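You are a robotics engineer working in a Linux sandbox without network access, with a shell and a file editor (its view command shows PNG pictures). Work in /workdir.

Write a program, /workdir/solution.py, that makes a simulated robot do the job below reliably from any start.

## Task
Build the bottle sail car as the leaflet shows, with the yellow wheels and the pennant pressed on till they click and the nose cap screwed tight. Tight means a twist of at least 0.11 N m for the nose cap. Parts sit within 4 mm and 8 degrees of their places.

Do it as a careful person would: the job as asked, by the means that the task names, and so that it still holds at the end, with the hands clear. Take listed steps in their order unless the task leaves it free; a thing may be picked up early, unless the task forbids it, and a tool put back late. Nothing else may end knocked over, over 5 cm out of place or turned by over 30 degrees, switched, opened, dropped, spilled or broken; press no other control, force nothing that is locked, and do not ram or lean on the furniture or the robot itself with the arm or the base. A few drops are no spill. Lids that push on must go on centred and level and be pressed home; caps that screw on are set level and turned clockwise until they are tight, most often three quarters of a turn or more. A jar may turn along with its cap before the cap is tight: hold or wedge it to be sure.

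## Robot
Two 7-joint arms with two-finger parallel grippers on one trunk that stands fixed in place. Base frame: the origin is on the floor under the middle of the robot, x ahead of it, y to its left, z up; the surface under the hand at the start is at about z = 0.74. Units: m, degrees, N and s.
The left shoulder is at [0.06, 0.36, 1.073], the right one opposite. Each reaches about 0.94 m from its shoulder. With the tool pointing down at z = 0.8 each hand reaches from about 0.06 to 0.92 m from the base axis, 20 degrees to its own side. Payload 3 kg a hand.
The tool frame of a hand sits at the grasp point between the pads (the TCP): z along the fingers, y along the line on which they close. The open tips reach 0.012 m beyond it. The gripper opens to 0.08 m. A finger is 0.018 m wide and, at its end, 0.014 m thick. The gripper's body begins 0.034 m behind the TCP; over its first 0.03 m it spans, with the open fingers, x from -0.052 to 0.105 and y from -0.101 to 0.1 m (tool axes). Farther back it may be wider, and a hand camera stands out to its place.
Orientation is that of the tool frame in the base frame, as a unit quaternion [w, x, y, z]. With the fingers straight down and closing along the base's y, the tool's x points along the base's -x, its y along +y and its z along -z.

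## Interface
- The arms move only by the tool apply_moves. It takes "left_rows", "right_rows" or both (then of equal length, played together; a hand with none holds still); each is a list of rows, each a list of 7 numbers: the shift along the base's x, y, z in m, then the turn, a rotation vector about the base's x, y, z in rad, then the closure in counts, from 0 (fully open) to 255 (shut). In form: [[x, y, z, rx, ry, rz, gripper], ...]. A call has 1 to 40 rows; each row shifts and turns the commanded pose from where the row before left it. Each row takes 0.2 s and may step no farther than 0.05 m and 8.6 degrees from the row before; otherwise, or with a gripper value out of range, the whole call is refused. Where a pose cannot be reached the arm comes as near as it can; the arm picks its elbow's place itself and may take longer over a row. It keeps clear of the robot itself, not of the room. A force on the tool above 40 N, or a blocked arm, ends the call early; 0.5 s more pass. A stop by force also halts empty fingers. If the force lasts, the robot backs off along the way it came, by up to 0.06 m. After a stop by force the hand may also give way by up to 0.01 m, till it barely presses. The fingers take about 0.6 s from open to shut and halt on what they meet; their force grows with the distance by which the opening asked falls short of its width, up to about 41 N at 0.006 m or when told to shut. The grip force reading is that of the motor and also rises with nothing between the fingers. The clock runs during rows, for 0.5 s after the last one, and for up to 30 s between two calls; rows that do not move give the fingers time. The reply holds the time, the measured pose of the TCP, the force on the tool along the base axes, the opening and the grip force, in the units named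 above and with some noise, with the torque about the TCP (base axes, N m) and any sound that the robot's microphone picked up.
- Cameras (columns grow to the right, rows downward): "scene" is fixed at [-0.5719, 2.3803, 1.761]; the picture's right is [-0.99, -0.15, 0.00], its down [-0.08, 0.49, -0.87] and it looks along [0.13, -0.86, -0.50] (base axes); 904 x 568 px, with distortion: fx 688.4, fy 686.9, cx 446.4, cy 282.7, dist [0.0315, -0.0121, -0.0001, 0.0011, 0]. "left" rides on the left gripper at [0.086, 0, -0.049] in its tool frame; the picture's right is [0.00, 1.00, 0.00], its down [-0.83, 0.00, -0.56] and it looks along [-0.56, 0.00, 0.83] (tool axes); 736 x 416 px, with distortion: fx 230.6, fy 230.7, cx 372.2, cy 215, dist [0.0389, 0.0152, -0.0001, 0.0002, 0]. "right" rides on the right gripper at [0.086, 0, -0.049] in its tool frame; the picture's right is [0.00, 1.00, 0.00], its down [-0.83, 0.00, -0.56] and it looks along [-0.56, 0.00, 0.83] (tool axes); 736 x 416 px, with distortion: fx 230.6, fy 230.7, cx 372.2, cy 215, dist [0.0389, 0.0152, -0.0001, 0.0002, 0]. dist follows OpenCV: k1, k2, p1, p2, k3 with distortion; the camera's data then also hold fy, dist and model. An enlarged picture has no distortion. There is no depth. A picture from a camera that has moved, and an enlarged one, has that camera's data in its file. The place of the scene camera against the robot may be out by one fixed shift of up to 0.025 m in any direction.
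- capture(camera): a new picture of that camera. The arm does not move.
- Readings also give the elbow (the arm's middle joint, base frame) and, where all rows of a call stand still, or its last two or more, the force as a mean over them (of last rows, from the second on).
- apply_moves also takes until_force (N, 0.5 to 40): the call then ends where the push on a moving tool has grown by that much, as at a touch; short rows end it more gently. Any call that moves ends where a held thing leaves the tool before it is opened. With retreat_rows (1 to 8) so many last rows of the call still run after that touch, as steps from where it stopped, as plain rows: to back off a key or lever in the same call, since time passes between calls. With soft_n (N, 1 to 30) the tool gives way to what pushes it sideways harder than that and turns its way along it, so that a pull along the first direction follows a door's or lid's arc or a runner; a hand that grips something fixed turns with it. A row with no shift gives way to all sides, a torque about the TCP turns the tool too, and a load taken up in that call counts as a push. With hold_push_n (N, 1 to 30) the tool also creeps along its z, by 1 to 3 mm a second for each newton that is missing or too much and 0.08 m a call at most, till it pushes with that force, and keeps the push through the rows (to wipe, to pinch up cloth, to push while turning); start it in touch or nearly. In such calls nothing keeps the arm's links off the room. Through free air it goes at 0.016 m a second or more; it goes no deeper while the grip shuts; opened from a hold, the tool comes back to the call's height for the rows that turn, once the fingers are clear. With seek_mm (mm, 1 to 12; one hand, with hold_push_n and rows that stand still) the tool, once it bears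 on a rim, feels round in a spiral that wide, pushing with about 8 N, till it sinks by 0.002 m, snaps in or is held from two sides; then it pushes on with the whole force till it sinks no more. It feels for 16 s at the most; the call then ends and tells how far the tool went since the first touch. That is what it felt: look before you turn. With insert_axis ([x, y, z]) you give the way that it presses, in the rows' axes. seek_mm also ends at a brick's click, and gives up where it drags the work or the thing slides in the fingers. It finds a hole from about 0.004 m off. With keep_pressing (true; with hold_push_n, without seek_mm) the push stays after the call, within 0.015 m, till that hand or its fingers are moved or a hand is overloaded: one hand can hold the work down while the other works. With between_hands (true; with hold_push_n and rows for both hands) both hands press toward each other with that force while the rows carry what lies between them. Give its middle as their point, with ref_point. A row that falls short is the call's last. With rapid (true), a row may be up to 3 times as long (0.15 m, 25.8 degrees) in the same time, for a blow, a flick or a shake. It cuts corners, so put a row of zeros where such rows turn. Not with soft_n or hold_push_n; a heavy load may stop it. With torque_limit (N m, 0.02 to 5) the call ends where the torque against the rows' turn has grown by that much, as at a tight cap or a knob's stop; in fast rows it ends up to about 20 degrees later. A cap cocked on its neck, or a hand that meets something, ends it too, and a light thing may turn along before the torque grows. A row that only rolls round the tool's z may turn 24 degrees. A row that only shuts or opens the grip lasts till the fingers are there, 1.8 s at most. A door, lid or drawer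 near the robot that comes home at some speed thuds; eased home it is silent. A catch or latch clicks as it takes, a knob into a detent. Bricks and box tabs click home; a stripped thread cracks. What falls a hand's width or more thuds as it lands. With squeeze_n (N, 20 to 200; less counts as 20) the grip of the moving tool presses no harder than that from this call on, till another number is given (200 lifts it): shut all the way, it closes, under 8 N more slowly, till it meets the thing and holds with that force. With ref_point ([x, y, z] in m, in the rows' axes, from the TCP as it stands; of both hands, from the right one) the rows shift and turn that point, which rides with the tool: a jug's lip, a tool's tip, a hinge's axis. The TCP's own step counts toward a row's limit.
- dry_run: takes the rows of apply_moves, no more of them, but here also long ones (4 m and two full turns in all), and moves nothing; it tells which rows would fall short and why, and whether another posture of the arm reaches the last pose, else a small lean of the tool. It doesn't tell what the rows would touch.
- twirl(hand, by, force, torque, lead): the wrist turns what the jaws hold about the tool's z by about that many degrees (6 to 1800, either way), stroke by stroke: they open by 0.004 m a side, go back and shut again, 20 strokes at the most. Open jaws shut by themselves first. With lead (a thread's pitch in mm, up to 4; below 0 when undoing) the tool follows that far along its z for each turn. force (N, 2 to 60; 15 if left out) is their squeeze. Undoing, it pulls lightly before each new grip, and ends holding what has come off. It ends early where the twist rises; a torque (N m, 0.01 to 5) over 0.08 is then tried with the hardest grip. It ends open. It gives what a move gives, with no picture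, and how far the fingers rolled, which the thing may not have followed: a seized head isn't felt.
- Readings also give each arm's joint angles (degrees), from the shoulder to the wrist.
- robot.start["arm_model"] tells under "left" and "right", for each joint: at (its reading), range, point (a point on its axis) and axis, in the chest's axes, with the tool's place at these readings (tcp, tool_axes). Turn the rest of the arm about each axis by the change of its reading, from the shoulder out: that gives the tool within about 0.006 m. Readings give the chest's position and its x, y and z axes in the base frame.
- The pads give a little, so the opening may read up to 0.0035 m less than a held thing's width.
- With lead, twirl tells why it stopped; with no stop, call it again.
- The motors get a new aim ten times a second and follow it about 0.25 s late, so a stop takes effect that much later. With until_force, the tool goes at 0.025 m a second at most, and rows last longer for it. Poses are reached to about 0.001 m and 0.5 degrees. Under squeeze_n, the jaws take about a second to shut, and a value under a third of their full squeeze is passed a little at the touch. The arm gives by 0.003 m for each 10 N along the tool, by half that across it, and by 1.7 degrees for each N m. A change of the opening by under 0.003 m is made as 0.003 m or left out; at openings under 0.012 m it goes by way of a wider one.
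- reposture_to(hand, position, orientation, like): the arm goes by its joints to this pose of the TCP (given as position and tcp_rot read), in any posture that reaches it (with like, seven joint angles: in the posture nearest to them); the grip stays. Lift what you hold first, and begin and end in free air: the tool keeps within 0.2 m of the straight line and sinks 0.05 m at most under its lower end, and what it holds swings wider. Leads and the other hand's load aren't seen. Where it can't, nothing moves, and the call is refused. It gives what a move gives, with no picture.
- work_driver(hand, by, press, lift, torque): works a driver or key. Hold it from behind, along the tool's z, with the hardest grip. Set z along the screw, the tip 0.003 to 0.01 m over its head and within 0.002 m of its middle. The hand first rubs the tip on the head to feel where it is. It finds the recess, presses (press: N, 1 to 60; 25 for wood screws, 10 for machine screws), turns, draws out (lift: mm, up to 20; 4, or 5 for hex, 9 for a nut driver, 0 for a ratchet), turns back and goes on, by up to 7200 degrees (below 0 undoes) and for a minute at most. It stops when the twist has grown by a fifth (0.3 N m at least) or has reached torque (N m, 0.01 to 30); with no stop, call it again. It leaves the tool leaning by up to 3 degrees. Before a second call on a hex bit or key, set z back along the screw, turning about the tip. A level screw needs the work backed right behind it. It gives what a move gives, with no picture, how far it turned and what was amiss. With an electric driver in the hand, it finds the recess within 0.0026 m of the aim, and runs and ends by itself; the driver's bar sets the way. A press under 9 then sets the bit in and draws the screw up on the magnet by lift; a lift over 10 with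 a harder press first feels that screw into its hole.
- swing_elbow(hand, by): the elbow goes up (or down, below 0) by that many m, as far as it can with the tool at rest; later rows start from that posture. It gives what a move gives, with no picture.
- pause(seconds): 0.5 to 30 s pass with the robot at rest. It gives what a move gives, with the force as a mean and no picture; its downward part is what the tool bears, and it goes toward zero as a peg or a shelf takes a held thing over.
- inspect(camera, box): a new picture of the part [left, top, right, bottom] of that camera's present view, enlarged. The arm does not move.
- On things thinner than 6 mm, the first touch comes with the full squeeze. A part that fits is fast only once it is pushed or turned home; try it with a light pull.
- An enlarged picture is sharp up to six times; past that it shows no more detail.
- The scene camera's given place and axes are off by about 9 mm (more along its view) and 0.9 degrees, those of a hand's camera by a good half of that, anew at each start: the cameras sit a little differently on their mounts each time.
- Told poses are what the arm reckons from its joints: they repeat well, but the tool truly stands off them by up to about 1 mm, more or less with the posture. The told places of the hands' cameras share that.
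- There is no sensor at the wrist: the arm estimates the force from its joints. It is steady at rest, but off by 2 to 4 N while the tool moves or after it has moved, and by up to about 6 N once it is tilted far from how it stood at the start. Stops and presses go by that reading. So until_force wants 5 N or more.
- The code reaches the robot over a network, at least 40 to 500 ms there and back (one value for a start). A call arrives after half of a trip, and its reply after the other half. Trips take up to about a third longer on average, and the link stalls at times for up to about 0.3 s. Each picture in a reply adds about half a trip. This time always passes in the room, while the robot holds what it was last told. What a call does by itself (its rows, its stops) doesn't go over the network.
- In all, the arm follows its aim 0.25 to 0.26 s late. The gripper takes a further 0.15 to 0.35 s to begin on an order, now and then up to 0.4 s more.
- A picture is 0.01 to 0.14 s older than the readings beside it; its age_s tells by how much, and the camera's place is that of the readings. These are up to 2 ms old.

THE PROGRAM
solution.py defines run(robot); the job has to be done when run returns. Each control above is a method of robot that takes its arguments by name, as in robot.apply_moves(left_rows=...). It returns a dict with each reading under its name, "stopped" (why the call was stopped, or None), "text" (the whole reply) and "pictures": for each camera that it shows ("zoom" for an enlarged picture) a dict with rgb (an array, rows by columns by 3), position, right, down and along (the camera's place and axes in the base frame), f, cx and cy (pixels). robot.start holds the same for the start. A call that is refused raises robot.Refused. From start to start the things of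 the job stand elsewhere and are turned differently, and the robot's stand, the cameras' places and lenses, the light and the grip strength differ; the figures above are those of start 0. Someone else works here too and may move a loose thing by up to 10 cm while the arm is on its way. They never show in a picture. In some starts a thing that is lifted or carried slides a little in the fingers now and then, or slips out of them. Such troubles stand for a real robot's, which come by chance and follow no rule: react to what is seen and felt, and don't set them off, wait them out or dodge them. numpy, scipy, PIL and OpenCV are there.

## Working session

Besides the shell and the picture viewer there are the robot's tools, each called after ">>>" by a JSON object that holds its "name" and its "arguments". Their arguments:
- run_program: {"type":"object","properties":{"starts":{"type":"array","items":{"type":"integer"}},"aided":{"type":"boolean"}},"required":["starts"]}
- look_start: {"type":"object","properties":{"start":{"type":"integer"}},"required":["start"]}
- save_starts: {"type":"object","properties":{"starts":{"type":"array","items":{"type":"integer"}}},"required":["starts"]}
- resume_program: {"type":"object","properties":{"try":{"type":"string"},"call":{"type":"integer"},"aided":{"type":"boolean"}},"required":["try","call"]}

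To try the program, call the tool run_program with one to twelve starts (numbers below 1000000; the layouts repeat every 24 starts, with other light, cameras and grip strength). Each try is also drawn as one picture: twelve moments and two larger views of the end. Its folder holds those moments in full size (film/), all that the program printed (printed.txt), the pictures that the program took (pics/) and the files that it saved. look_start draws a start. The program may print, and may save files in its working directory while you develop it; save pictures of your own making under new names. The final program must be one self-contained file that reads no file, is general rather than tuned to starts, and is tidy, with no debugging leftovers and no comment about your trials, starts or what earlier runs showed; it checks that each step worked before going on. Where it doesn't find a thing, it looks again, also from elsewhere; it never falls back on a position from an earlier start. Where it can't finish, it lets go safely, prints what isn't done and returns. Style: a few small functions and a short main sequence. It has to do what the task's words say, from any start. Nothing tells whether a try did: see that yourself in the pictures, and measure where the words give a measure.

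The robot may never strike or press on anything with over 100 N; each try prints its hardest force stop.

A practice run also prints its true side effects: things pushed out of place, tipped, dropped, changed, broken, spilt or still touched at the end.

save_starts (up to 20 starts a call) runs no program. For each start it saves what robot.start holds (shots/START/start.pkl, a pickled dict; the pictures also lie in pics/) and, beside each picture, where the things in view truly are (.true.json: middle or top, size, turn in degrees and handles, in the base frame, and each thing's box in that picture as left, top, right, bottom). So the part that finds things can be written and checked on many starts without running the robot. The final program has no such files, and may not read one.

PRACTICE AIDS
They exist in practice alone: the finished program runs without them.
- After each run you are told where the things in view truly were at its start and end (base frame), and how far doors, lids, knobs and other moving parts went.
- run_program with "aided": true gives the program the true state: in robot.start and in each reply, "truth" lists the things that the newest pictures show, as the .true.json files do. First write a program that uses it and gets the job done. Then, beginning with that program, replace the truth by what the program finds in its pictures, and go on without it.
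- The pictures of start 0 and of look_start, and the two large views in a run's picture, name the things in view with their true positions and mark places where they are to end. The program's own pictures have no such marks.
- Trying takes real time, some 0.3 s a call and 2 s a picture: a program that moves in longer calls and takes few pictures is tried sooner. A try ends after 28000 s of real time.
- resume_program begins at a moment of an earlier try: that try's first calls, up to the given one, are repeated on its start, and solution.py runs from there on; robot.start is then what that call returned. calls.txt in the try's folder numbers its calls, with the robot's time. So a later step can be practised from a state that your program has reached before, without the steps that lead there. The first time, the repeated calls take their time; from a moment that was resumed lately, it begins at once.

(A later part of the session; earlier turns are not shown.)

```bash
cd /workdir && cat src/e_planning.py
```

```text
# ---------------------------------------------------------------- planning

MIDDLE = np.array([600.0, 0.0])  # where both hands reach best
OPENING = 18  # how much wider than a thing the jaws are when they come to it
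STROKE = 40  # how far the cap can be turned at a time above the deck


def arm_balls(arm, postures):
    """The middles of balls, 62 mm in radius, that cover the wrist and the forearm."""
    _, points, axes = arm.forward(np.atleast_2d(postures))
    elbow, wrist = points[:, 3], points[:, 5]
    return np.stack([wrist + 55 * axes[:, 5], wrist - 55 * axes[:, 5]]
                    + [wrist + share * (elbow - wrist) for share in (0.25, 0.5, 0.75)], axis=1)


class Room:
    """Tells how far a hand, at some opening and with some load, would be from everything else."""

    def __init__(self, hand, width, load=(), ignore=(), extra=(), alone=False):
        self.hand, other = hand, hand.other
        ignore = [*hand.load, *ignore, *(other.load if alone else ())]
        things = [thing for thing in hand.cell.things if thing not in ignore] + list(extra)
        self.points = np.vstack([np.zeros(3)] + [thing.skin for thing in things])
        self.balls = np.zeros((1, 3))
        if not alone:
            self.points = np.vstack([self.points, moved(other.pose, hand_skin(round(other.width)))])
            self.balls = arm_balls(other.arm, other.posture)[0]
        solids = fingers(round(width)) + HAND_BODY
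        solids += [box(*np.c_[thing.kind.corners.min(axis=0), thing.kind.corners.max(axis=0)],
                       pose=inv(hand.pose) @ thing.pose) for thing in load]
        self.corners = np.vstack([solid.corners for solid in solids])
        self.planes = np.vstack([solid.planes for solid in solids])
        self.firsts = np.cumsum([0] + [len(solid.planes) for solid in solids[:-1]])
        self.tree = cKDTree(self.points)

    def at(self, tool, posture):
        corners, balls = moved(tool, self.corners), arm_balls(self.hand.arm, posture)[0]
        cell = self.hand.cell
        gap = min((corners[:, 2] - cell.floor(corners)).min(), balls[:, 2].min() - TABLE - 62,
                  cell.inset(corners)[1].min() - 10, cell.inset(balls)[1].min() - 72,
                  self.tree.query(balls, distance_upper_bound=120)[0].min() - 62,
                  np.linalg.norm(balls[:, None] - self.balls, axis=2).min() - 124)
        near = ((self.points > corners.min(axis=0) - 30) & (self.points < corners.max(axis=0) + 30)).all(axis=1)
        if gap > 0 and near.any():
            points = moved(inv(tool), self.points[near])
            heights = self.planes[:, :3] @ points.T + self.planes[:, 3:]
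            gap = min(gap, min(solid.max(axis=0).min() for solid in np.split(heights, self.firsts[1:])))
        return min(gap, 30.0)


@functools.lru_cache(None)
def hand_skin(width):
    return np.vstack([solid.skin(7) for solid in fingers(width) + HAND_BODY])


def joint_path(hand, start, posture, goal, goal_posture):
    """Tool poses, a row apart, that take the joints evenly from one posture to another."""
    tools = hand.arm.forward(np.linspace(posture, goal_posture, 80))[0]
    slips = np.linspace(step_between(tools[0], start), step_between(tools[-1], goal), 80)
    path = [start]
    for tool in map(stepped, tools, slips):
        if max(gap_between(path[-1], tool) / (32, 6.3)) > 1:
            path += line(path[-1], tool, 48, 8.4)
    return path[1:] + line(path[-1], goal)


def route(hand, goal):
    """A clear way to a pose: straight if it is near, else by the joints and as high as need be."""
    room = Room(hand, hand.width, hand.load)
    ends = [hand.pose, goal]
    postures, strains = hand.arm.solve(ends)
    if np.isinf(strains[1]):
        return None
    margin = min(15, room.at(hand.pose, hand.posture) - 1, room.at(goal, postures[1]) - 1)
    for height in (0, 30, 80, 150, 230, 320):
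        level = min(place_of(end)[2] for end in ends) + height
        tops = [shift(z=max(0, level - place_of(end)[2])) @ end for end in ends]
        postures, strains = hand.arm.solve(tops)
        postures[0] = hand.arm.solve(tops[0], hand.posture)[0][0]
        if np.isinf(strains[1]):
            continue
        path = line(ends[0], tops[0], 30) + joint_path(hand, tops[0], postures[0], tops[1], postures[1])
        path += line(tops[1], goal, 30)
        checks = [pose for a, b in zip(path, path[1:]) for pose in line(a, b, 20)]
        if all(room.at(tool, posture) >= margin for tool, posture in zip(checks, hand.arm.solve(checks)[0])):
            return path
    return None


def travel(hand, goal):
    path = route(hand, goal)
    if path is None:
        raise Trouble(f"the {hand.side} hand has no clear way")
    stop = hand.follow(path + [goal] * 2)
    if stop or max(gap_between(hand.pose, goal) / (4, 2)) > 1:
        raise Trouble(f"the {hand.side} hand did not arrive: {stop}")


def park(hand):
    outward = 1 if hand.side == "left" else -1
    goal = shift(470, 390 * outward, 1080) @ DOWN
    if gap_between(hand.pose, goal)[0] > 5:
        travel(hand, goal)


def vantages(hand, point, distance, avoid=(), elevations=(30, 45, 65), targets=()):
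    """Poses from which the camera sees a point, the best first: unblocked and unlike the eyes to avoid."""
    tools = []
    for azimuth, elevation, off_axis in itertools.product(range(0, 360, 20), elevations, (10, 30, 50)):
        frame = shift(*point) @ turn(z=azimuth) @ turn(y=elevation - 90 + off_axis) @ DOWN
        tools.append(frame @ turn(y=-off_axis) @ shift(z=-distance) @ turn(y=off_axis) @ shift(*-place_of(LENS)))
    postures, costs = hand.arm.solve(tools)
    eyes = place_of(np.array(tools) @ LENS)
    costs += np.abs(postures - hand.posture).max(axis=1) / 400
    for eye in avoid:
        costs += 2 * ((eyes - point) @ unit(eye - point) / distance) ** 2
    bodies = [body for thing in hand.cell.things if thing not in targets for body in thing.bodies()]
    bodies += [(solid, hand.other.pose) for solid in fingers(round(hand.other.width)) + HAND_BODY]
    marks = point + 8 * np.vstack([np.eye(3), -np.eye(3)[:2]])
    room = Room(hand, hand.width, hand.load)
    usable = [i for i in np.argsort(costs)[:60] if costs[i] < np.inf and room.at(tools[i], postures[i]) > 20]
    for i in usable:
        costs[i] += 3 * np.any([solid.hides(moved(inv(pose), eyes[i]), moved(inv(pose), marks))
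                                for solid, pose in bodies], axis=0).mean()
    return [tools[i] for i in sorted(usable, key=costs.__getitem__)]


def take_vantage(hand, point, distance, **wishes):
    """Brings the camera to a place from where it sees a point. Tells whether there was one."""
    for tool in vantages(hand, point, distance, **wishes)[:4]:
        if route(hand, tool):
            travel(hand, tool)
            return True
    return False


Grip = collections.namedtuple("Grip", "tool width cost")
Plan = collections.namedtuple("Plan", "cost hand width start end pose", defaults=(None,) * 5)


@functools.lru_cache(None)
def grips(kind):
    """The ways to hold a part with nothing but the pads touching it: the tool's pose in the part's frame."""
    ways = [Grip(shift(*middle) @ swung(np.eye(4), Y, closing) @ turn(y=tilt) @ turn(z=flip) @ shift(aside, 0, -back),
                 width, 0.04 * (back + abs(aside)) + 0.1 * rank)
            for rank, (middle, closing, width) in enumerate(kind.pinches) for tilt in range(0, 360, 10)
            for flip in ((0,) if kind.spins else (0, 180))
            for aside, back in ((0, 0), (0, 3), (0, 6), (0, 9), (5, 8), (-5, 8))]
    return [grip for grip in ways if all(solid.distance(moved(inv(grip.tool), kind.skin)).min() > 1.4
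                                         for solid in fingers(grip.width + 4) + HAND_BODY)]


def alike_poses(kind, pose):
    """The poses in which a part would look and sit the same."""
    if not kind.spins:
        return np.array([pose])
    level = heading(pose[2, :2]) if abs(pose[2, 2]) < 0.99 else 0
    return np.array([pose @ turn(z=level + spin) for spin in range(0, 360, 15)])


class Reach:
    """What it costs to have a hand on a thing at some pose, for each of the thing's grips.

    There the jaws are wider than the thing by opening, and the tool is near the pose like, if that is given.
    """

    def __init__(self, hand, thing, pose, opening=OPENING, like=None):
        self.hand, self.pose, self.grips = hand, pose, grips(thing.kind)
        self.tools = alike_poses(thing.kind, pose)[None] @ np.array([grip.tool for grip in self.grips])[:, None]
        tilts = np.degrees(np.arccos(-self.tools[..., 2, 2].clip(-1, 1)))
        usable = tilts < 65
        if like is not None:
            usable &= np.linalg.norm(place_of(self.tools) - place_of(like), axis=2) < 12
            usable &= (self.tools[..., :3, :3] * like[:3, :3]).sum(axis=(2, 3)) > 1 + 2 * np.cos(np.radians(12))
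        self.costs, self.postures = np.full(tilts.shape, np.inf), np.zeros((*tilts.shape, 7))
        if usable.any():
            self.postures[usable], self.costs[usable] = hand.arm.solve(self.tools[usable])
        self.costs += 0.3 * (tilts / 45) ** 2 + 2 * self.tools[..., 2, 1] ** 2
        self.least = self.costs.min(axis=1)
        self.room = functools.lru_cache(None)(lambda width: Room(
            hand, min(80, width + opening), ignore=[thing], extra=[Thing(thing.kind, pose)], alone=True))
        self.best = functools.lru_cache(None)(self.best)

    def best(self, index):
        """The cost of a grip with the room round it taken into account, and the tool's pose for it."""
        best, room = (np.inf, None), self.room(self.grips[index].width)
        for spin in np.argsort(self.costs[index]):
            cost, tool, posture = self.costs[index, spin], self.tools[index, spin], self.postures[index, spin]
            if cost >= best[0]:
                break
            gap = room.at(tool, posture)
            cost += 0.15 * max(0, 3 - gap)
            if gap > 0.8 and cost < best[0] and all(room.at(shift(z=z) @ tool, posture) > 0.8 for z in (20, 45)):
                best = cost, tool
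        return best


def plan_grip(start, end):
    """The cheapest grip that serves at both reaches."""
    own = np.array([grip.cost for grip in start.grips])
    bounds, best = own + start.least + end.least, Plan(np.inf)
    for index in np.argsort(bounds):
        if bounds[index] >= best.cost:
            break
        if start.best(index)[0] < np.inf:
            (first, pick), (second, place) = start.best(index), end.best(index)
            if own[index] + first + second < best.cost:
                best = Plan(own[index] + first + second, start.hand, start.grips[index].width, pick, place, end.pose)
    return best


def cheapest(plans):
    return min(plans, key=lambda plan: plan.cost, default=Plan(np.inf))


def group_points(cell, thing):
    """Points on a thing and on all that rides on it, in its own frame."""
    group = [thing] + [other for other in cell.things if other.rides(thing)]
    return moved(inv(thing.pose), np.vstack([np.r_[each.corners, each.skin] for each in group]))


def settled(cell, thing, pose):
    """The pose that a thing takes, with all that rides on it, when it is set on the table like this."""
    points = group_points(cell, thing)
    if len(points) > len(thing.kind.corners) + len(thing.kind.skin):
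        planes = ConvexHull(points).equations
        depths = -(planes[:, :3] @ thing.kind.middle + planes[:, 3]) / (planes[:, :3] @ -pose[2, :3]).clip(min=1e-6)
        pose = swung(pose, planes[depths.argmin(), :3], -Z)
    return shift(z=cell.floor(moved(pose, thing.kind.middle)) - moved(pose, points)[:, 2].min()) @ pose


def footing(cell, feet, others):
    """How much room there is round footprints (the last axis but one) before other points or the table's rim."""
    feet = np.concatenate([feet[..., :2], 0 * feet[..., :1]], axis=-1)
    gaps = cKDTree(others * (1, 1, 0)).query(feet, distance_upper_bound=150)[0]
    return np.min([gaps, *cell.inset(feet)], axis=0).min(axis=-1)


def free_spot(cell, thing, up, yaw, near=MIDDLE, keep_out=np.zeros((0, 3))):
    """Where a thing can rest, turned so, with room round it: a cost and the pose."""
    pose = turn(z=yaw) @ swung(np.eye(4), up, Z) @ shift(*-thing.kind.middle)
    points = moved(pose, group_points(cell, thing))
    foot, height = np.unique((points[:, :2] / 12).round(), axis=0) * 12, np.ptp(points[:, 2])
    others = np.vstack([other.skin for other in cell.things if other is not thing and not other.rides(thing)]
                       + [keep_out[keep_out[:, 2] < TABLE + height + 40]])
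    places = np.array(list(itertools.product(range(440, 840, 15), range(-600, 700, 15))), float)
    places = places[np.linalg.norm(places - near, axis=1) < 450]
    gaps, wanted = footing(cell, places[:, None] + foot, others), 45 + height / 2
    costs = np.linalg.norm(places - near, axis=1) / 250 + 1.5 * (1 - gaps / wanted).clip(0)
    costs[gaps < 14] = np.inf
    return costs.min(), settled(cell, thing, shift(*places[costs.argmin()]) @ pose)


def stops_for(cell, thing, ups, **wishes):
    """Free spots for a thing, in each way that it can rest and be turned, the best first."""
    stops = [free_spot(cell, thing, up, yaw, **wishes) for up in ups
             for yaw in ((0,) if thing.kind.spins and abs(up[2]) == 1 else range(0, 360, 30))]
    return sorted(stops, key=lambda stop: stop[0])


def plan_regrip(cell, thing, starts, ends):
    """Where to set a thing down on the way, so that it can be taken anew with a grip that suits one of the ends."""
    best = Plan(np.inf)
    for cost, pose in stops_for(cell, thing, thing.kind.stops):
        if cost >= best.cost:
            break
        there = functools.lru_cache(None)(lambda hand: Reach(hand, thing, pose))
        cost += cheapest(plan_grip(there(end.hand), end) for end in ends).cost
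        if cost < best.cost:
            plan = cheapest(plan_grip(start, there(start.hand)) for start in starts)
            best = cheapest([best, plan._replace(cost=plan.cost + cost)])
    return best


def work_tools(cell, seats):
    """The hands' poses at the car while some seats are filled, in the chassis' frame."""
    tools = []
    for seat in seats:
        hand = getattr(cell, seat.side)
        pose = seat.pose if seat.base == "chassis" else SEATS[seat.base].pose @ seat.pose
        motions = [np.eye(4), shift(z=seat.stroke + 15)]
        if seat.kind is CAP:
            motions += [turn(z=STROKE / 2), turn(z=-STROKE / 2)]
        tools += [(hand, pose @ motion @ inv(pose) @ seat.tool) for motion in motions] + [(hand.other, seat.hold)]
    return tools


def plan_work_place(cell, seats, yaw):
    """Where the car is to stand while some seats are filled, the room taken up there, and the loose parts in it."""
    tools, car = work_tools(cell, seats), [thing for thing in cell.things if thing.rides(cell.car)] + [cell.car]
    loose = [thing for thing in cell.things if thing.kind in (BOTTLE, CAP, PENNANT) and thing not in car]
    body = box((-100, 100), (-44, 44), (-21, 36)).skin(12)
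    area = np.vstack([body] + [moved(tool, hand_skin(50)) for _, tool in tools])
    poses = np.array([shift(x, y, TABLE + 21) @ turn(z=yaw + extra) for x in range(520, 800, 20)
                      for y in range(-160, 200, 20) for extra in range(-30, 31, 15)])
    gaps = footing(cell, np.array([moved(pose, body[body[:, 2] < -20]) for pose in poses]),
                   np.vstack([thing.skin for thing in cell.things if thing not in loose + car]))
    usable = (gaps > 10) & (cell.floor(place_of(poses)) == TABLE)
    poses, tree = poses[usable], cKDTree(area)
    solved = [hand.arm.solve(poses @ tool) for hand, tool in tools]
    in_way = [[thing for thing in loose if tree.query(moved(inv(pose), thing.corners[::3]), distance_upper_bound=40)[0]
               .min() < 5 + thing.kind.radius / 3] for pose in poses]
    costs = (1 - gaps[usable] / 30).clip(0) + 2 * np.mean([strains for _, strains in solved], axis=0)
    costs += 0.4 * np.array([len(things) for things in in_way])
    rooms = {hand: Room(hand, 60, ignore=loose + car, alone=True) for hand in cell.hands}
    best = np.inf, None
    for i in np.argsort(costs):
        if costs[i] >= best[0]:
            break
        gap = min(rooms[hand].at(poses[i] @ tool, postures[i]) for (hand, tool), (postures, _) in zip(tools, solved))
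        if gap > 2:
            best = min(best, (costs[i] + max(0, 1 - gap / 8), i))
    if best[1] is None:
        raise Trouble("there is no place to work on the car")
    return poses[best[1]], moved(poses[best[1]], area), in_way[best[1]]
```

```bash
cd /workdir && cat src/f_handling.py src/g_assembly.py
```

```text
# ---------------------------------------------------------------- measuring

def doubt(thing, reach):
    """A frame, and how far a thing may be off along and about its axes."""
    if thing.carrier is None:
        return shift(*thing.middle), np.array([8, 8, 3, 4, 4, 10]) * reach / 6
    if isinstance(thing.carrier, Hand):
        return thing.carrier.pose, np.array([4, 1.5, 4, 3, 6, 3]) * reach / 6
    return thing.pose, np.array(PLAY.get(thing.kind, [0.3, 0.3, 1, 0.5, 0.5, 1]))


PLAY = {AXLE: [0.25, 0.25, 3, 0.3, 0.3, 0], BOTTLE: [0.5, 0.5, 2, 0.5, 0.5, 0], MAST: [0.2, 0.2, 0.5, 1, 1, 0]}


def measure(hands, things, reach=6, points=None):
    """Fits things to a new picture from each of the hands. The first of them has to be found."""
    views = [hand.view(things[0].corners if points is None else points) for hand in hands]
    scores = fit({thing: doubt(thing, reach) for thing in things}, views, hands[0].cell.things, reach,
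                 views[1:], np.repeat([1.5, 0.2], 3))
    if scores[0] < 0.4:
        raise Trouble(f"the {things[0].kind.name} is not where it was")
    return scores


def calibrate(hand, thing):
    """Finds how the camera sits on the hand, from several views of a thing that stays put."""
    views = []
    for distance in (320, 300, 280, 170, 150):
        if take_vantage(hand, thing.middle, distance, avoid=[place_of(view.camera) for view in views], targets=[thing]):
            views.append(hand.view(thing.corners))
    for reach in (12, 3):
        score, = fit({thing: doubt(thing, 8)}, views, hand.cell.things, reach, views, np.repeat([4, 0.5], 3))
    hand.mount = inv(views[0].told) @ views[0].camera
    return score


def misfit(thing, pose):
    """How far a thing is from a pose: distance and angle, leaving aside any spin that doesn't show."""
    return gap_between(thing.pose, spun_like(thing.kind, pose, thing.pose))


def spun_like(kind, pose, model):
    """A pose that is as good as the given one and turned as nearly as can be like the model."""
    if not kind.spins:
        return pose
    turned = swung(model, Z, pose[:3, 2])
    return shift(*place_of(pose) - place_of(turned)) @ turned


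def tool_for(thing, pose, near):
    """The tool's pose, near a given one, that brings a held thing into a pose."""
    return spun_like(thing.kind, pose, near @ thing.offset) @ inv(thing.offset)


# ---------------------------------------------------------------- handling

def family(thing):
    """A thing and the parts that it rides on."""
    return [thing] + (family(thing.carrier) if isinstance(thing.carrier, Thing) else [])


def grasp(plan, thing):
    """Shuts the jaws on a thing. Tells False if a close look shows that the plan has to be made anew."""
    hand, expected = plan.hand, thing.pose
    hand.set_jaws(min(80, plan.width + OPENING))
    travel(hand, shift(z=45) @ plan.start)
    measure([hand], family(thing))
    if max(misfit(thing, expected) / (4, 4)) > 1:
        return False
    tool = spun_like(thing.kind, thing.pose, expected) @ inv(expected) @ plan.start
    hand.go(shift(z=15) @ tool)
    if hand.go(tool, 4, until_force=8) and gap_between(hand.pose, tool)[0] > 3:
        raise Trouble(f"the fingers met something at the {thing.kind.name}")
    hand.set_jaws(0, squeeze_n=200)
    if abs(hand.width + 1 - plan.width) > 4:
        raise Trouble(f"the jaws missed the {thing.kind.name}")
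    return True


def lift(hand, thing):
    thing.ride(hand)
    if hand.go(shift(z=40) @ hand.pose, 8):
        raise Trouble(f"the {thing.kind.name} did not come up")
    measure([hand], [thing])


def let_go(hand, opening=12):
    """Opens the jaws and draws the hand up."""
    for thing in hand.load:
        if thing.carrier is hand:
            thing.ride(None)
    hand.set_jaws(min(80, hand.width + opening))
    hand.go(shift(z=40) @ hand.pose, 10)


def put(plan, thing):
    """Sets a held thing down."""
    hand = plan.hand
    travel(hand, shift(z=30) @ tool_for(thing, plan.pose, plan.end))
    measure([hand], [thing])
    tool = tool_for(thing, plan.pose, hand.pose)
    hand.go(shift(z=5) @ tool, 10)
    hand.go(shift(z=-0.5) @ tool, 2, until_force=7)
    let_go(hand)
    measure([hand], [thing])


def free_hands(cell):
    return [hand for hand in cell.hands if not hand.load]


def fetch(cell, thing, wanted):
    """Gets a thing into a hand with a grip that suits one of the wanted reaches, by way of the table if need be."""
    for _ in range(6):
        starts, ends = {hand: Reach(hand, thing, thing.pose) for hand in free_hands(cell)}, wanted()
        direct = cheapest(plan_grip(starts[end.hand], end) for end in ends)
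        plan = direct if direct.cost < np.inf else plan_regrip(cell, thing, starts.values(), ends)
        if plan.cost == np.inf:
            break
        if not plan.hand.other.load:
            park(plan.hand.other)
        if grasp(plan, thing):
            lift(plan.hand, thing)
            if plan is direct:
                return plan
            put(plan, thing)
    raise Trouble(f"no grip on the {thing.kind.name} serves")


def move(cell, thing, poses):
    """Sets a thing down in the handiest of some poses."""
    put(fetch(cell, thing, lambda: [Reach(hand, thing, pose) for hand in free_hands(cell) for pose in poses]), thing)


def make_room(cell, names, yaw):
    """Chooses where the car is to stand for some steps and clears that place. Returns the car's pose there."""
    pose, area, in_way = plan_work_place(cell, [SEATS[name] for name in names], yaw)
    for thing in in_way:
        near = (thing.middle[:2] + (MIDDLE[0], np.copysign(450, thing.middle[1] - pose[1, 3]))) / 2
        up = max(thing.kind.stops, key=lambda up: unit(up) @ thing.pose[2, :3])
        move(cell, thing, [spot for _, spot in stops_for(cell, thing, [up], near=near, keep_out=area)[:8]])
    return pose


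def hold(hand, thing, like):
    """Takes hold of a part of the car with a tool pose given in the chassis' frame."""
    for _ in range(3):
        reach = Reach(hand, thing, thing.pose, like=hand.cell.car.pose @ like)
        plan = plan_grip(reach, reach)
        if plan.cost < np.inf and grasp(plan, thing):
            return
    raise Trouble(f"the {thing.kind.name} can't be held")


# ---------------------------------------------------------------- assembling

def way_out(cell, seat):
    return Z if seat.kind is BOTTLE else cell.seat_pose(seat)[:3, 2]


def loose_part(cell, kind):
    """The loose part of a kind that is nearest to the car."""
    parts = [thing for thing in cell.all(kind) if thing not in cell.built.values()]
    if not parts:
        raise Trouble(f"no {kind.name} is in sight")
    return min(parts, key=lambda part: np.linalg.norm(part.middle - cell.car.middle))


def fetch_for(cell, seat, car_pose):
    """Fetches the part for a seat, with a grip that will do when the car stands in a given pose."""
    part, pose = loose_part(cell, seat.kind), car_pose @ inv(cell.car.pose) @ cell.seat_pose(seat)
    hands = [getattr(cell, seat.side)] if seat.side else cell.hands
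    like = car_pose @ seat.tool if seat.side else None
    return part, fetch(cell, part, lambda: [Reach(hand, part, pose, 10, like) for hand in hands])


def tool_at(plan, part, seat, out):
    """The tool's pose that has the part so far out of its seat."""
    cell = plan.hand.cell
    return shift(*out * way_out(cell, seat)) @ tool_for(part, cell.seat_pose(seat), plan.end)


def sight(hand, part, seat, reach):
    """Measures a part and what it goes onto, with both cameras."""
    cell = hand.cell
    mouth = place_of(cell.seat_pose(seat)) + seat.stroke * way_out(cell, seat)
    points = np.vstack([part.corners, mouth + 35 * np.eye(3), mouth - 35 * np.eye(3)])
    measure([hand, hand.other], [part] + family(cell.built[seat.base]), reach, points)


def line_up(plan, part, seat):
    """Brings a held part to just before its seat."""
    hand, cell = plan.hand, plan.hand.cell
    travel(hand, tool_at(plan, part, seat, seat.stroke + 15))
    if seat.hold is None:
        take_vantage(hand.other, place_of(cell.seat_pose(seat)) + seat.stroke * way_out(cell, seat), 280,
                     avoid=[hand.eye], elevations=(20, 35), targets=[part, cell.built[seat.base]])
    sight(hand, part, seat, 6)
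    hand.go(tool_at(plan, part, seat, seat.stroke + 4), 4, 2)
    sight(hand, part, seat, 3)


def slide_in(plan, part, seat, depth):
    """Slides a lined-up part in till it is at most depth from home, feeling round if it meets the rim."""
    hand, across = plan.hand, swung(np.eye(4), Z, way_out(plan.hand.cell, seat))[:3, :2]
    for aside in [(0, 0)] + [1.2 * np.array([np.cos(angle), np.sin(angle)]) for angle in np.radians(range(0, 720, 144))]:
        before, inside = (shift(*across @ aside) @ tool_at(plan, part, seat, seat.stroke + out) for out in (2.5, -5))
        if not hand.follow([before] + line(before, inside, 1), until_force=6):
            hand.go(tool_at(plan, part, seat, -1.5), 4, until_force=7)
        sight(hand, part, seat, 4)
        if (place_of(part.pose) - place_of(hand.cell.seat_pose(seat))) @ way_out(hand.cell, seat) < depth:
            return
        hand.go(tool_at(plan, part, seat, seat.stroke + 4), 4, 2)
        sight(hand, part, seat, 3)
    raise Trouble(f"the {part.kind.name} does not go in")


def leave(hand, part, name):
    """Lets go of a part in its seat."""
    cell, seat = hand.cell, SEATS[name]
    part.ride(cell.built[seat.base])
    part.offset, cell.built[name] = seat.pose, part
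    let_go(hand, 10)


def fit_axles(cell, names):
    """The right hand holds the chassis just above the table while the left one slides the axles in."""
    car, place = cell.car, make_room(cell, [name for name in SEATS if "axle" in name or "wheel" in name], 180)
    raised = shift(z=15) @ place
    carry = fetch(cell, car, lambda: [Reach(cell.right, car, raised, like=raised @ BY_POSTS)])
    travel(cell.right, raised @ inv(car.offset))
    for name in names:
        axle, plan = fetch_for(cell, SEATS[name], car.pose)
        line_up(plan, axle, SEATS[name])
        slide_in(plan, axle, SEATS[name], 1.5)
        leave(cell.left, axle, name)
    park(cell.left)
    put(carry._replace(pose=settled(cell, car, place)), car)


def levelled(car):
    """The car's pose when it is tipped up level about its red wheels and clear of the table."""
    pose = swung(car.pose, Z, Z, moved(car.pose, (0, -30.5, -21)))
    return shift(z=TABLE + 23 - pose[2, 3]) @ pose
```

```bash
cd /workdir && cat e9.py dev.py mk.py mke.sh tw.py at.sh replay.py
```

```text
def run(robot):
    cell=Cell(robot); L,R=cell.hands; restore(cell,STATE); car=cell.car
    fit_axles(cell,['front axle','rear axle']); park(R); save(cell,'down')
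    seat=SEATS['rear wheel']; axle=cell.built[seat.base]
    wheel,plan=fetch_for(cell,seat,levelled(car))
    park(R); save(cell,'wheel')
    hold(L,axle,seat.hold); car.ride(L)
    L.go(levelled(car)@inv(car.offset),3,2); measure([L],[axle,car]); state(L,'level')
    line_up(plan,wheel,seat); save(cell,'lined')


# ======== dev only
import pickle, base64, time, os
np.set_printoptions(precision=1, suppress=True, linewidth=200)
_N=[0]; _CELL=[None]; _LOG=[None]
def log(*a):
    if _LOG[0] is None: _LOG[0]=open('log.txt' if 'Fake' not in globals() else '/tmp/log.txt','w')
    print('%6.1f'%(_CELL[0].reply['t'] if _CELL[0] else 0),*a,file=_LOG[0],flush=True)
def six(T): return step_between(np.eye(4),T)
def draw(view,things,scene):
    im=(np.clip(view.rgb,0,1)**0.85*255).astype(np.uint8).copy()
    bodies=[b for t in {*scene,*things} for b in t.bodies()]
    for t in things:
        m=Match(view,t,1.0,bodies)
        for p,o,s in zip(view.pixels(moved(t.pose,m.points)),m.offsets,m.strengths):
            ok=abs(o)<max(1.2,0.6*m.scale)
            cv2.circle(im,tuple((p*16).round().astype(int)),16,(0,255,0) if ok and s>0.2 else (255,255,0) if ok else (255,0,0),-1,cv2.LINE_AA,4)
    return im[::-1,::-1]
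_fit=fit
def fit(doubts,views,scene,reach,*a,**k):
    before=[t.pose for t in doubts]; t0=time.process_time()
    if _CELL[0] is not None and not getattr(fit,'quiet',False) and 'Fake' not in globals():
        T=list({*scene,*doubts}); ix=lambda c: T.index(c) if c in T else None
        loose=a[0] if a else ()
        pickle.dump(dict(things=[(t.kind.name,t.pose,ix(t.carrier)) for t in T],doubts=[(ix(t),d) for t,d in doubts.items()],reach=reach,play=a[1] if len(a)>1 else None,
            views=[dict(told=v.told,camera=v.camera,f=v.f,centre=v.centre,loose=v in loose,gains=getattr(v,'gains',np.ones(3)),blockers=[(s.corners,p) for s,p in v.blockers]) for v in views]),open(f'fit{_N[0]+1:03d}.pkl','wb'))
    r=_fit(doubts,views,scene,reach,*a,**k)
    if _CELL[0] is not None and not getattr(fit,'quiet',False):
        _N[0]+=1; dt=time.process_time()-t0
        log(f'  fit#{_N[0]} ({dt:.1f}s)',*[f'{t.kind.name} {s:.2f} d={step_between(b,t.pose)}' for t,b,s in zip(doubts,before,r)])
        cv2.imwrite(f'fit{_N[0]:03d}.jpg',np.hstack([draw(v,list(doubts),scene) for v in views[-2:]])[...,::-1])
    return r
_vi=View.__init__
def _v(self,picture,mount=np.eye(4),gains=np.ones(3),blockers=()): _vi(self,picture,mount,gains,blockers); self.gains=gains
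View.__init__=_v
_call=Cell.call; _init=Cell.__init__
def _i(self,robot): _init(self,robot); _CELL[0]=self; self.n=0
def _c(self,control,**a):
    _call(self,control,**a); r=self.reply
    extra={k:v for k,v in r.items() if k not in ('text','pictures','t','stopped','truth') and not k.startswith(('left','right','chest'))}
    opts={k:v for k,v in a.items() if not k.endswith('_rows')}
    if r['stopped'] or extra or opts:
        for h in self.hands:
            if h.side+'_rows' in a: log('    ',h.side[0],len(a[h.side+'_rows']),opts,place_of(h.pose),'w%.1f'%h.width,'F',h.force,'M',r[h.side+'_torque'],r['stopped'] or '',extra or '')
Cell.__init__=_i; Cell.call=_c
KINDS={k.name:k for k in list(globals().values()) if isinstance(k,Kind)}
def show(a):
    if isinstance(a,Thing): return a.kind.name
    if isinstance(a,Hand): return a.side
    if isinstance(a,Plan): return 'plan(inf)' if a.hand is None else f'plan({a.hand.side} c={a.cost:.2f} w={a.width} at {place_of(a.start).round()} z{a.start[:3,2]} x{a.start[:3,0]} -> {place_of(a.end).round()} z{a.end[:3,2]} x{a.end[:3,0]})'
    if isinstance(a,np.ndarray) and a.shape==(4,4): return f'pose{place_of(a).round()} h{heading(a[:3,0]):.0f}'
    if isinstance(a,(str,int,float,bool)): return str(a)
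    if isinstance(a,(list,tuple)) and not isinstance(a,Seat): return '['+' '.join(map(show,a))+']'
    return ''
def traced(name):
    f=globals()[name]
    def g(*a,**k):
        log(name,*[show(x) for x in a]); t=time.process_time()
        try: r=f(*a,**k)
        except Trouble as e: log(name,'TROUBLE',e); raise
        if name.startswith(('plan_','make_')): log('  ->',show(r),'(%.1fs)'%(time.process_time()-t))
        return r
    globals()[name]=g
for _n in 'grasp put let_go fetch hold plan_regrip plan_work_place insert press screw_on calibrate survey recover'.split():
    if _n in globals(): traced(_n)
def state(h,tag=''): log(tag,h.side,place_of(h.pose),'w%.1f'%h.width,'F',h.force,'M',h.cell.reply[h.side+'_torque'])
def save(cell,name):
    idx=lambda c: None if c is None else c.side if isinstance(c,Hand) else cell.things.index(c)
    d=dict(things=[(t.kind.name,t.offset,idx(t.carrier),{k:v for k,v in t.__dict__.items() if k not in ('kind','offset','carrier')}) for t in cell.things],reply={k:v for k,v in cell.reply.items() if k not in('pictures','text','arm_model','truth')},hands=[(h.closure,h.mount,h.gains) for h in cell.hands],built={k:idx(v) for k,v in cell.built.items()},table=(cell.table,cell.table_half))
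    if 'Fake' not in globals(): pickle.dump(d,open(f'state_{name}.pkl','wb'))
    log('SAVED',name,'t=%.2f'%cell.reply['t'])
def restore(cell,blob):
    d=pickle.loads(base64.b64decode(blob))
    cell.things=[Thing(KINDS[n] if n in KINDS else holder_kind(KINDS[n.replace(' holder','')]),o) for n,o,c,e in d['things']]
    for t,(n,o,c,e) in zip(cell.things,d['things']):
        t.carrier=None if c is None else getattr(cell,c) if isinstance(c,str) else cell.things[c]; t.__dict__.update(e)
    for h,(c,m,g) in zip(cell.hands,d['hands']): h.closure,h.mount,h.gains=c,m,g
    if 'built' in d: cell.built={k:cell.things[v] for k,v in d['built'].items()}; cell.table,cell.table_half=d['table']
# mk.py [final | exp.py [state.pkl]]
import sys,glob,base64
src=''.join(open(f).read() for f in sorted(glob.glob('src/?_*.py')))
if sys.argv[1:2]!=['final']:
    src+=open('dev.py').read()
    if len(sys.argv)>2: src+='\nSTATE=%r\n'%base64.b64encode(open(sys.argv[2],'rb').read())
    if len(sys.argv)>1: src+=open(sys.argv[1]).read()
open('solution.py','w').write(src)
#!/bin/bash
# mke.sh exp.py start [state.pkl]
python - <<PY
import truths
open('/tmp/exp.py','w').write(open('tw.py').read()+'TRUTH=%r\n'%truths.load($2)+open('$1').read())
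PY
python mk.py /tmp/exp.py $3
# world from truth (dev only)
def holder_kind(kind): return Kind(kind.name+' holder',None,kind.stand[1],[])
def truth_world(cell,T):
    out=[]
    for t in T:
        c=1000*np.array(t['centre']); n=t['name']; yaw=t['yaw']; z=1000*t['foot_top_z'][0]
        def put(k,up,yaw,z,hold=False):
            th=Thing(k,k.resting(up,yaw,np.r_[c[:2],z])); out.append(th)
            if hold: out.append(Thing(holder_kind(k),th.pose))
        if 'chassis' in n: put(CHASSIS,Z,yaw,740)
        elif 'axle' in n: put(AXLE,-X,yaw-90,749,True)
        elif 'cap wheel' in n: put(WHEEL,-X,yaw+90,749,True)
        elif 'bottle' in n: put(BOTTLE,Z,0,z)
        elif 'nose cap' in n: put(CAP,Z,0,z)
        elif 'fin' in n: put(FIN,Z,yaw,749,True)
        elif 'sail mast' in n: put(MAST,Z,yaw,749,True)
        elif 'striped' in n: put(SAIL,Z,yaw,749,True)
        elif 'pennant' in n: put(PENNANT,(-0.2,1,0),yaw,float(740 if c[2]<750 else 749))
        elif 'board' in n: put(BOARD,Z,yaw,740)
        elif 'leaflet' in n: out.append(Thing(LEAFLET,shift(c[0],c[1],740)@turn(z=yaw+90)@shift(-96)))
    cell.things=out
#!/bin/bash
# at.sh run name -> call number of a saved state
t=$(grep "SAVED $2 " runs/$1/log.txt | tail -1 | sed 's/.*t=//')
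python - <<PY
rows=[l.split() for l in open('runs/$1/calls.txt')]
print([(r[0],r[1],r[3]) for r in rows if abs(float(r[1])-$t)<1.0])
PY
# replay.py: from replay import *; things,doubts,views,args=load_fit(run,n)
exec(open('/workdir/lib.py').read()); exec(open('/workdir/tw.py').read())
import json,glob,meas
@functools.lru_cache(None)
def index(run): return [(f,json.load(open(f))) for f in sorted(glob.glob(f'/workdir/runs/{run}/pics/*zoom.json'))]
def picture(run,v):
    c=[f for f,d in index(run) if abs(d['f']-v['f'])<.2 and abs(d['cx']-v['centre'][0])<.2 and np.abs(1000*np.array(d['position'])-place_of(v['told'])).max()<.11]
    return meas.load(c[-1].replace('.json','.png'))
def kind_of(n): return KINDS[n] if n in KINDS else holder_kind(KINDS[n.replace(' holder','')])
def load_fit(run,n):
    d=pickle.load(open(f'/workdir/runs/{run}/fit{n:03d}.pkl','rb'))
    T=[Thing(kind_of(k),p) for k,p,c in d['things']]
    for t,(k,p,c) in zip(T,d['things']):
        if c is not None: t.ride(T[c])
    V=[]
    for v in d['views']:
        w=View(picture(run,v),inv(v['told'])@v['camera'],v['gains'],[(Solid(c),p) for c,p in v['blockers']]); V.append(w)
    loose=[w for w,v in zip(V,d['views']) if v['loose']]
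    return T,{T[i]:x for i,x in d['doubts']},V,(d['reach'],loose,d['play'] if d['play'] is not None else np.zeros(6))
def out(ims,cols=2,f='/tmp/m.png'):
    ims=list(ims)+[ims[0]*0]*(-len(ims)%cols)
    cv2.imwrite(f,np.vstack([np.hstack(ims[i:i+cols]) for i in range(0,len(ims),cols)])[...,::-1])
```

>>> {"name": "resume_program", "arguments": {"try": "012_start1", "call": 26}}

```text
start 1: the program crashed; ended at 354 s after 114 calls; force stops 0; side effects: car chassis is still touched; car axle0 is still touched; picture: runs/014_start1/film.png
truly, at the start (base frame, m): car chassis middle [0.685, 0.002, 0.762], turned -112.0 degrees; wheel axle middle [0.688, 0.356, 0.77], turned -98.0 degrees; wheel axle middle [0.677, 0.282, 0.77], turned -98.0 degrees; body bottle middle [0.547, 0.1, 0.802], turned -83.0 degrees; sail mast middle [0.752, -0.371, 0.837], turned -87.0 degrees; striped sail middle [0.733, -0.253, 0.794], turned -87.0 degrees; tail fin middle [0.623, -0.356, 0.774], turned -87.0 degrees; cap wheel middle [0.81, 0.34, 0.77], turned -98.0 degrees; cap wheel middle [0.799, 0.266, 0.77], turned -98.0 degrees; nose cap middle [0.555, 0.021, 0.746], turned 124.0 degrees; mast pennant middle [0.543, -0.118, 0.745], turned 3.0 degrees; sail car first parts board middle [0.73, 0.274, 0.756], turned -98.0 degrees; sail car second parts board middle [0.675, -0.295, 0.757], turned -87.0 degrees; leaflet middle [1.009, 0.022, 0.873], turned -84.0 degrees
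truly, at the end (base frame, m): car chassis middle [0.639, -0.002, 0.819], turned 165.0 degrees; wheel axle middle [0.576, 0.018, 0.775], turned 165.0 degrees; wheel axle middle [0.706, -0.006, 0.81], turned 169.0 degrees; body bottle middle [0.636, 0.558, 0.802], turned -64.0 degrees; tail fin middle [0.622, -0.364, 0.774], turned -87.0 degrees; cap wheel middle [0.81, 0.34, 0.77], turned -98.0 degrees; cap wheel middle [0.799, 0.266, 0.77], turned -98.0 degrees; nose cap middle [0.545, 0.27, 0.746], turned 110.0 degrees; mast pennant middle [0.603, -0.271, 0.754], turned -109.0 degrees; sail car first parts board middle [0.73, 0.274, 0.756], turned -98.0 degrees; sail car second parts board middle [0.674, -0.3, 0.757], turned -87.0 degrees; leaflet middle [1.009, 0.022, 0.873], turned -84.0 degrees
Traceback (most recent call last):
  File "solution.py", line 1329, in run
    fit_axles(cell,['front axle','rear axle']); park(R); save(cell,'down')
    ~~~~~~~~~^^^^^^^^^^^^^^^^^^^^^^^^^^^^^^^^^
  File "solution.py", line 1214, in fit_axles
    slide_in(plan, axle, SEATS[name], 1.5)
    ~~~~~~~~^^^^^^^^^^^^^^^^^^^^^^^^^^^^^^
  File "solution.py", line 1189, in slide_in
    sight(hand, part, seat, 4)
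    ~~~~~^^^^^^^^^^^^^^^^^^^^^
  File "solution.py", line 1167, in sight
    measure([hand, hand.other], [part] + family(cell.built[seat.base]), reach, points)
    ~~~~~~~^^^^^^^^^^^^^^^^^^^^^^^^^^^^^^^^^^^^^^^^^^^^^^^^^^^^^^^^^^^^^^^^^^^^^^^^^^^
  File "solution.py", line 1000, in measure
    raise Trouble(f"the {things[0].kind.name} is not where it was")
<run_path>.Trouble: the axle is not where it was
```

```bash
cd /workdir && ls start0/pics runs; cat fake.py t2.py lib.py truths.py meas.py mont.py
```

```text
runs:
003_start1
004_start1
005_start1
006_start1
007_start1
008_start1
009_start1
010_start1
011_start0
011_start1
011_start2
011_start3
011_start4
011_start5
012_start1
013_start1
014_start1

start0/pics:
000_left.json
000_left.png
000_right.json
000_right.png
000_scene.json
000_scene.png
# kinematic stand-in for the robot (dev only)
exec(open('/workdir/lib.py').read())
import truths
class Fake:
    class Refused(Exception): pass
    def __init__(s,n):
        s.start=pickle.load(open(f'/workdir/shots/{n}/start.pkl','rb')); s.r={k:v for k,v in s.start.items() if k!='arm_model'}; s.cell=None; s.calls=0
    def apply_moves(s,**k):
        s.calls+=1
        for h in s.cell.hands:
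            rows=k.get(h.side+'_rows')
            if not rows: continue
            T,q=h.pose,h.posture; assert len(rows)<=40
            for r in rows:
                assert np.linalg.norm(r[:3])<=.05 and np.linalg.norm(r[3:6])<=np.radians(8.6),r
                T=stepped(T,np.array(r[:6])/np.repeat([1e-3,np.pi/180],3))
                q,st=h.arm.solve(T,q); q=q[0]
                if np.isinf(st[0]): print('   fake: near limit',h.side,q)
            s.r=dict(s.r); s.r['t']+=0.2*len(rows)+0.8
            s.r[h.side+'_position']=list(place_of(T)/1000); s.r[h.side+'_tcp_rot']=list(np.roll(Rotation.from_matrix(T[:3,:3]).as_quat(),1)); s.r[h.side+'_joint angles']=list(q)
            w=80*(1-rows[-1][6]/255); s.r[h.side+'_width']=(max(w,getattr(h,'expect',0)) if rows[-1][6]==255 else w)/1000
        return s.r
exec(open('fake.py').read())
src=open('solution.py').read(); exec(src[src.index('\nSTATE=') if '\nSTATE=' in src else src.index('# world from truth'):])
import sys
r=Fake(1); _c0=Cell.__init__
def ci(s,robot): _c0(s,robot); robot.cell=s
Cell.__init__=ci
Hand.view=lambda s,*a: type('V',(),dict(camera=s.pose@LENS,told=s.pose@LENS))
fit=lambda d,*a,**k:[1]*len(d)
save=lambda *a:0
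_rs=restore
def restore(cell,b):
    _rs(cell,b); d=pickle.loads(base64.b64decode(b))
    if 'reply' in d:
        r.r=cell.reply=d['reply']
        for h in cell.hands: h.read()
_sj=Hand.set_jaws
def sj(s,w,**k):
    if w==0: s.expect=s.opened-OPENING-1 if s.opened<80 else 63
    s.opened=w
    _sj(s,w,**k)
Hand.set_jaws=sj
t=time.time(); run(r); print(time.time()-t)
import glob as _g
exec(''.join(open(f).read() for f in sorted(_g.glob('/workdir/src/?_*.py')))+open('/workdir/dev.py').read())
import json,pickle
def load(s):
    out={}
    for c in ['scene','left','right']:
        d=json.load(open(f'shots/{s}/pics/000_{c}.true.json'))
        for t in d['things']:
            out[(t['name'],tuple(t['centre']))]=t
    return list(out.values())
if __name__=='__main__':
  for s in range(24):
    st=pickle.load(open(f'shots/{s}/start.pkl','rb'))
    print('==',s, st['left_position'], st['right_position'], st['chest position'])
    for t in sorted(load(s),key=lambda t:t['name']):
        print('  %-14s'%t['name'][-14:],t['centre'],t['size'],t['yaw'],t['tilt'],t['foot_top_z'])
import json,numpy as np,cv2,glob
from PIL import Image
def load(f):
    d=json.load(open(f.replace('.png','.json'))); d['rgb']=np.array(Image.open(f).convert('RGB')); return d
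def ray(d,u,v,rot=True):
    if rot: u,v=735-u,415-v
    r=np.array(d['along'])+np.array(d['right'])*(u-d['cx'])/d['f']+np.array(d['down'])*(v-d['cy'])/d['f']
    return np.array(d['position']),r
def onplane(d,u,v,p0,n,rot=True):
    o,r=ray(d,u,v,rot); n=np.array(n,float); return o+r*((np.array(p0)-o)@n)/(r@n)
import sys,glob
from PIL import Image
# mont.py out cols rot files...
out,cols,rot=sys.argv[1],int(sys.argv[2]),int(sys.argv[3]); fs=sys.argv[4:]
ims=[Image.open(f).convert('RGB').rotate(rot) for f in fs]
w=max(i.width for i in ims);h=max(i.height for i in ims)
W=Image.new('RGB',(w*cols,h*((len(ims)+cols-1)//cols)))
for i,m in enumerate(ims): W.paste(m,(w*(i%cols),h*(i//cols)))
W.save(out)
```

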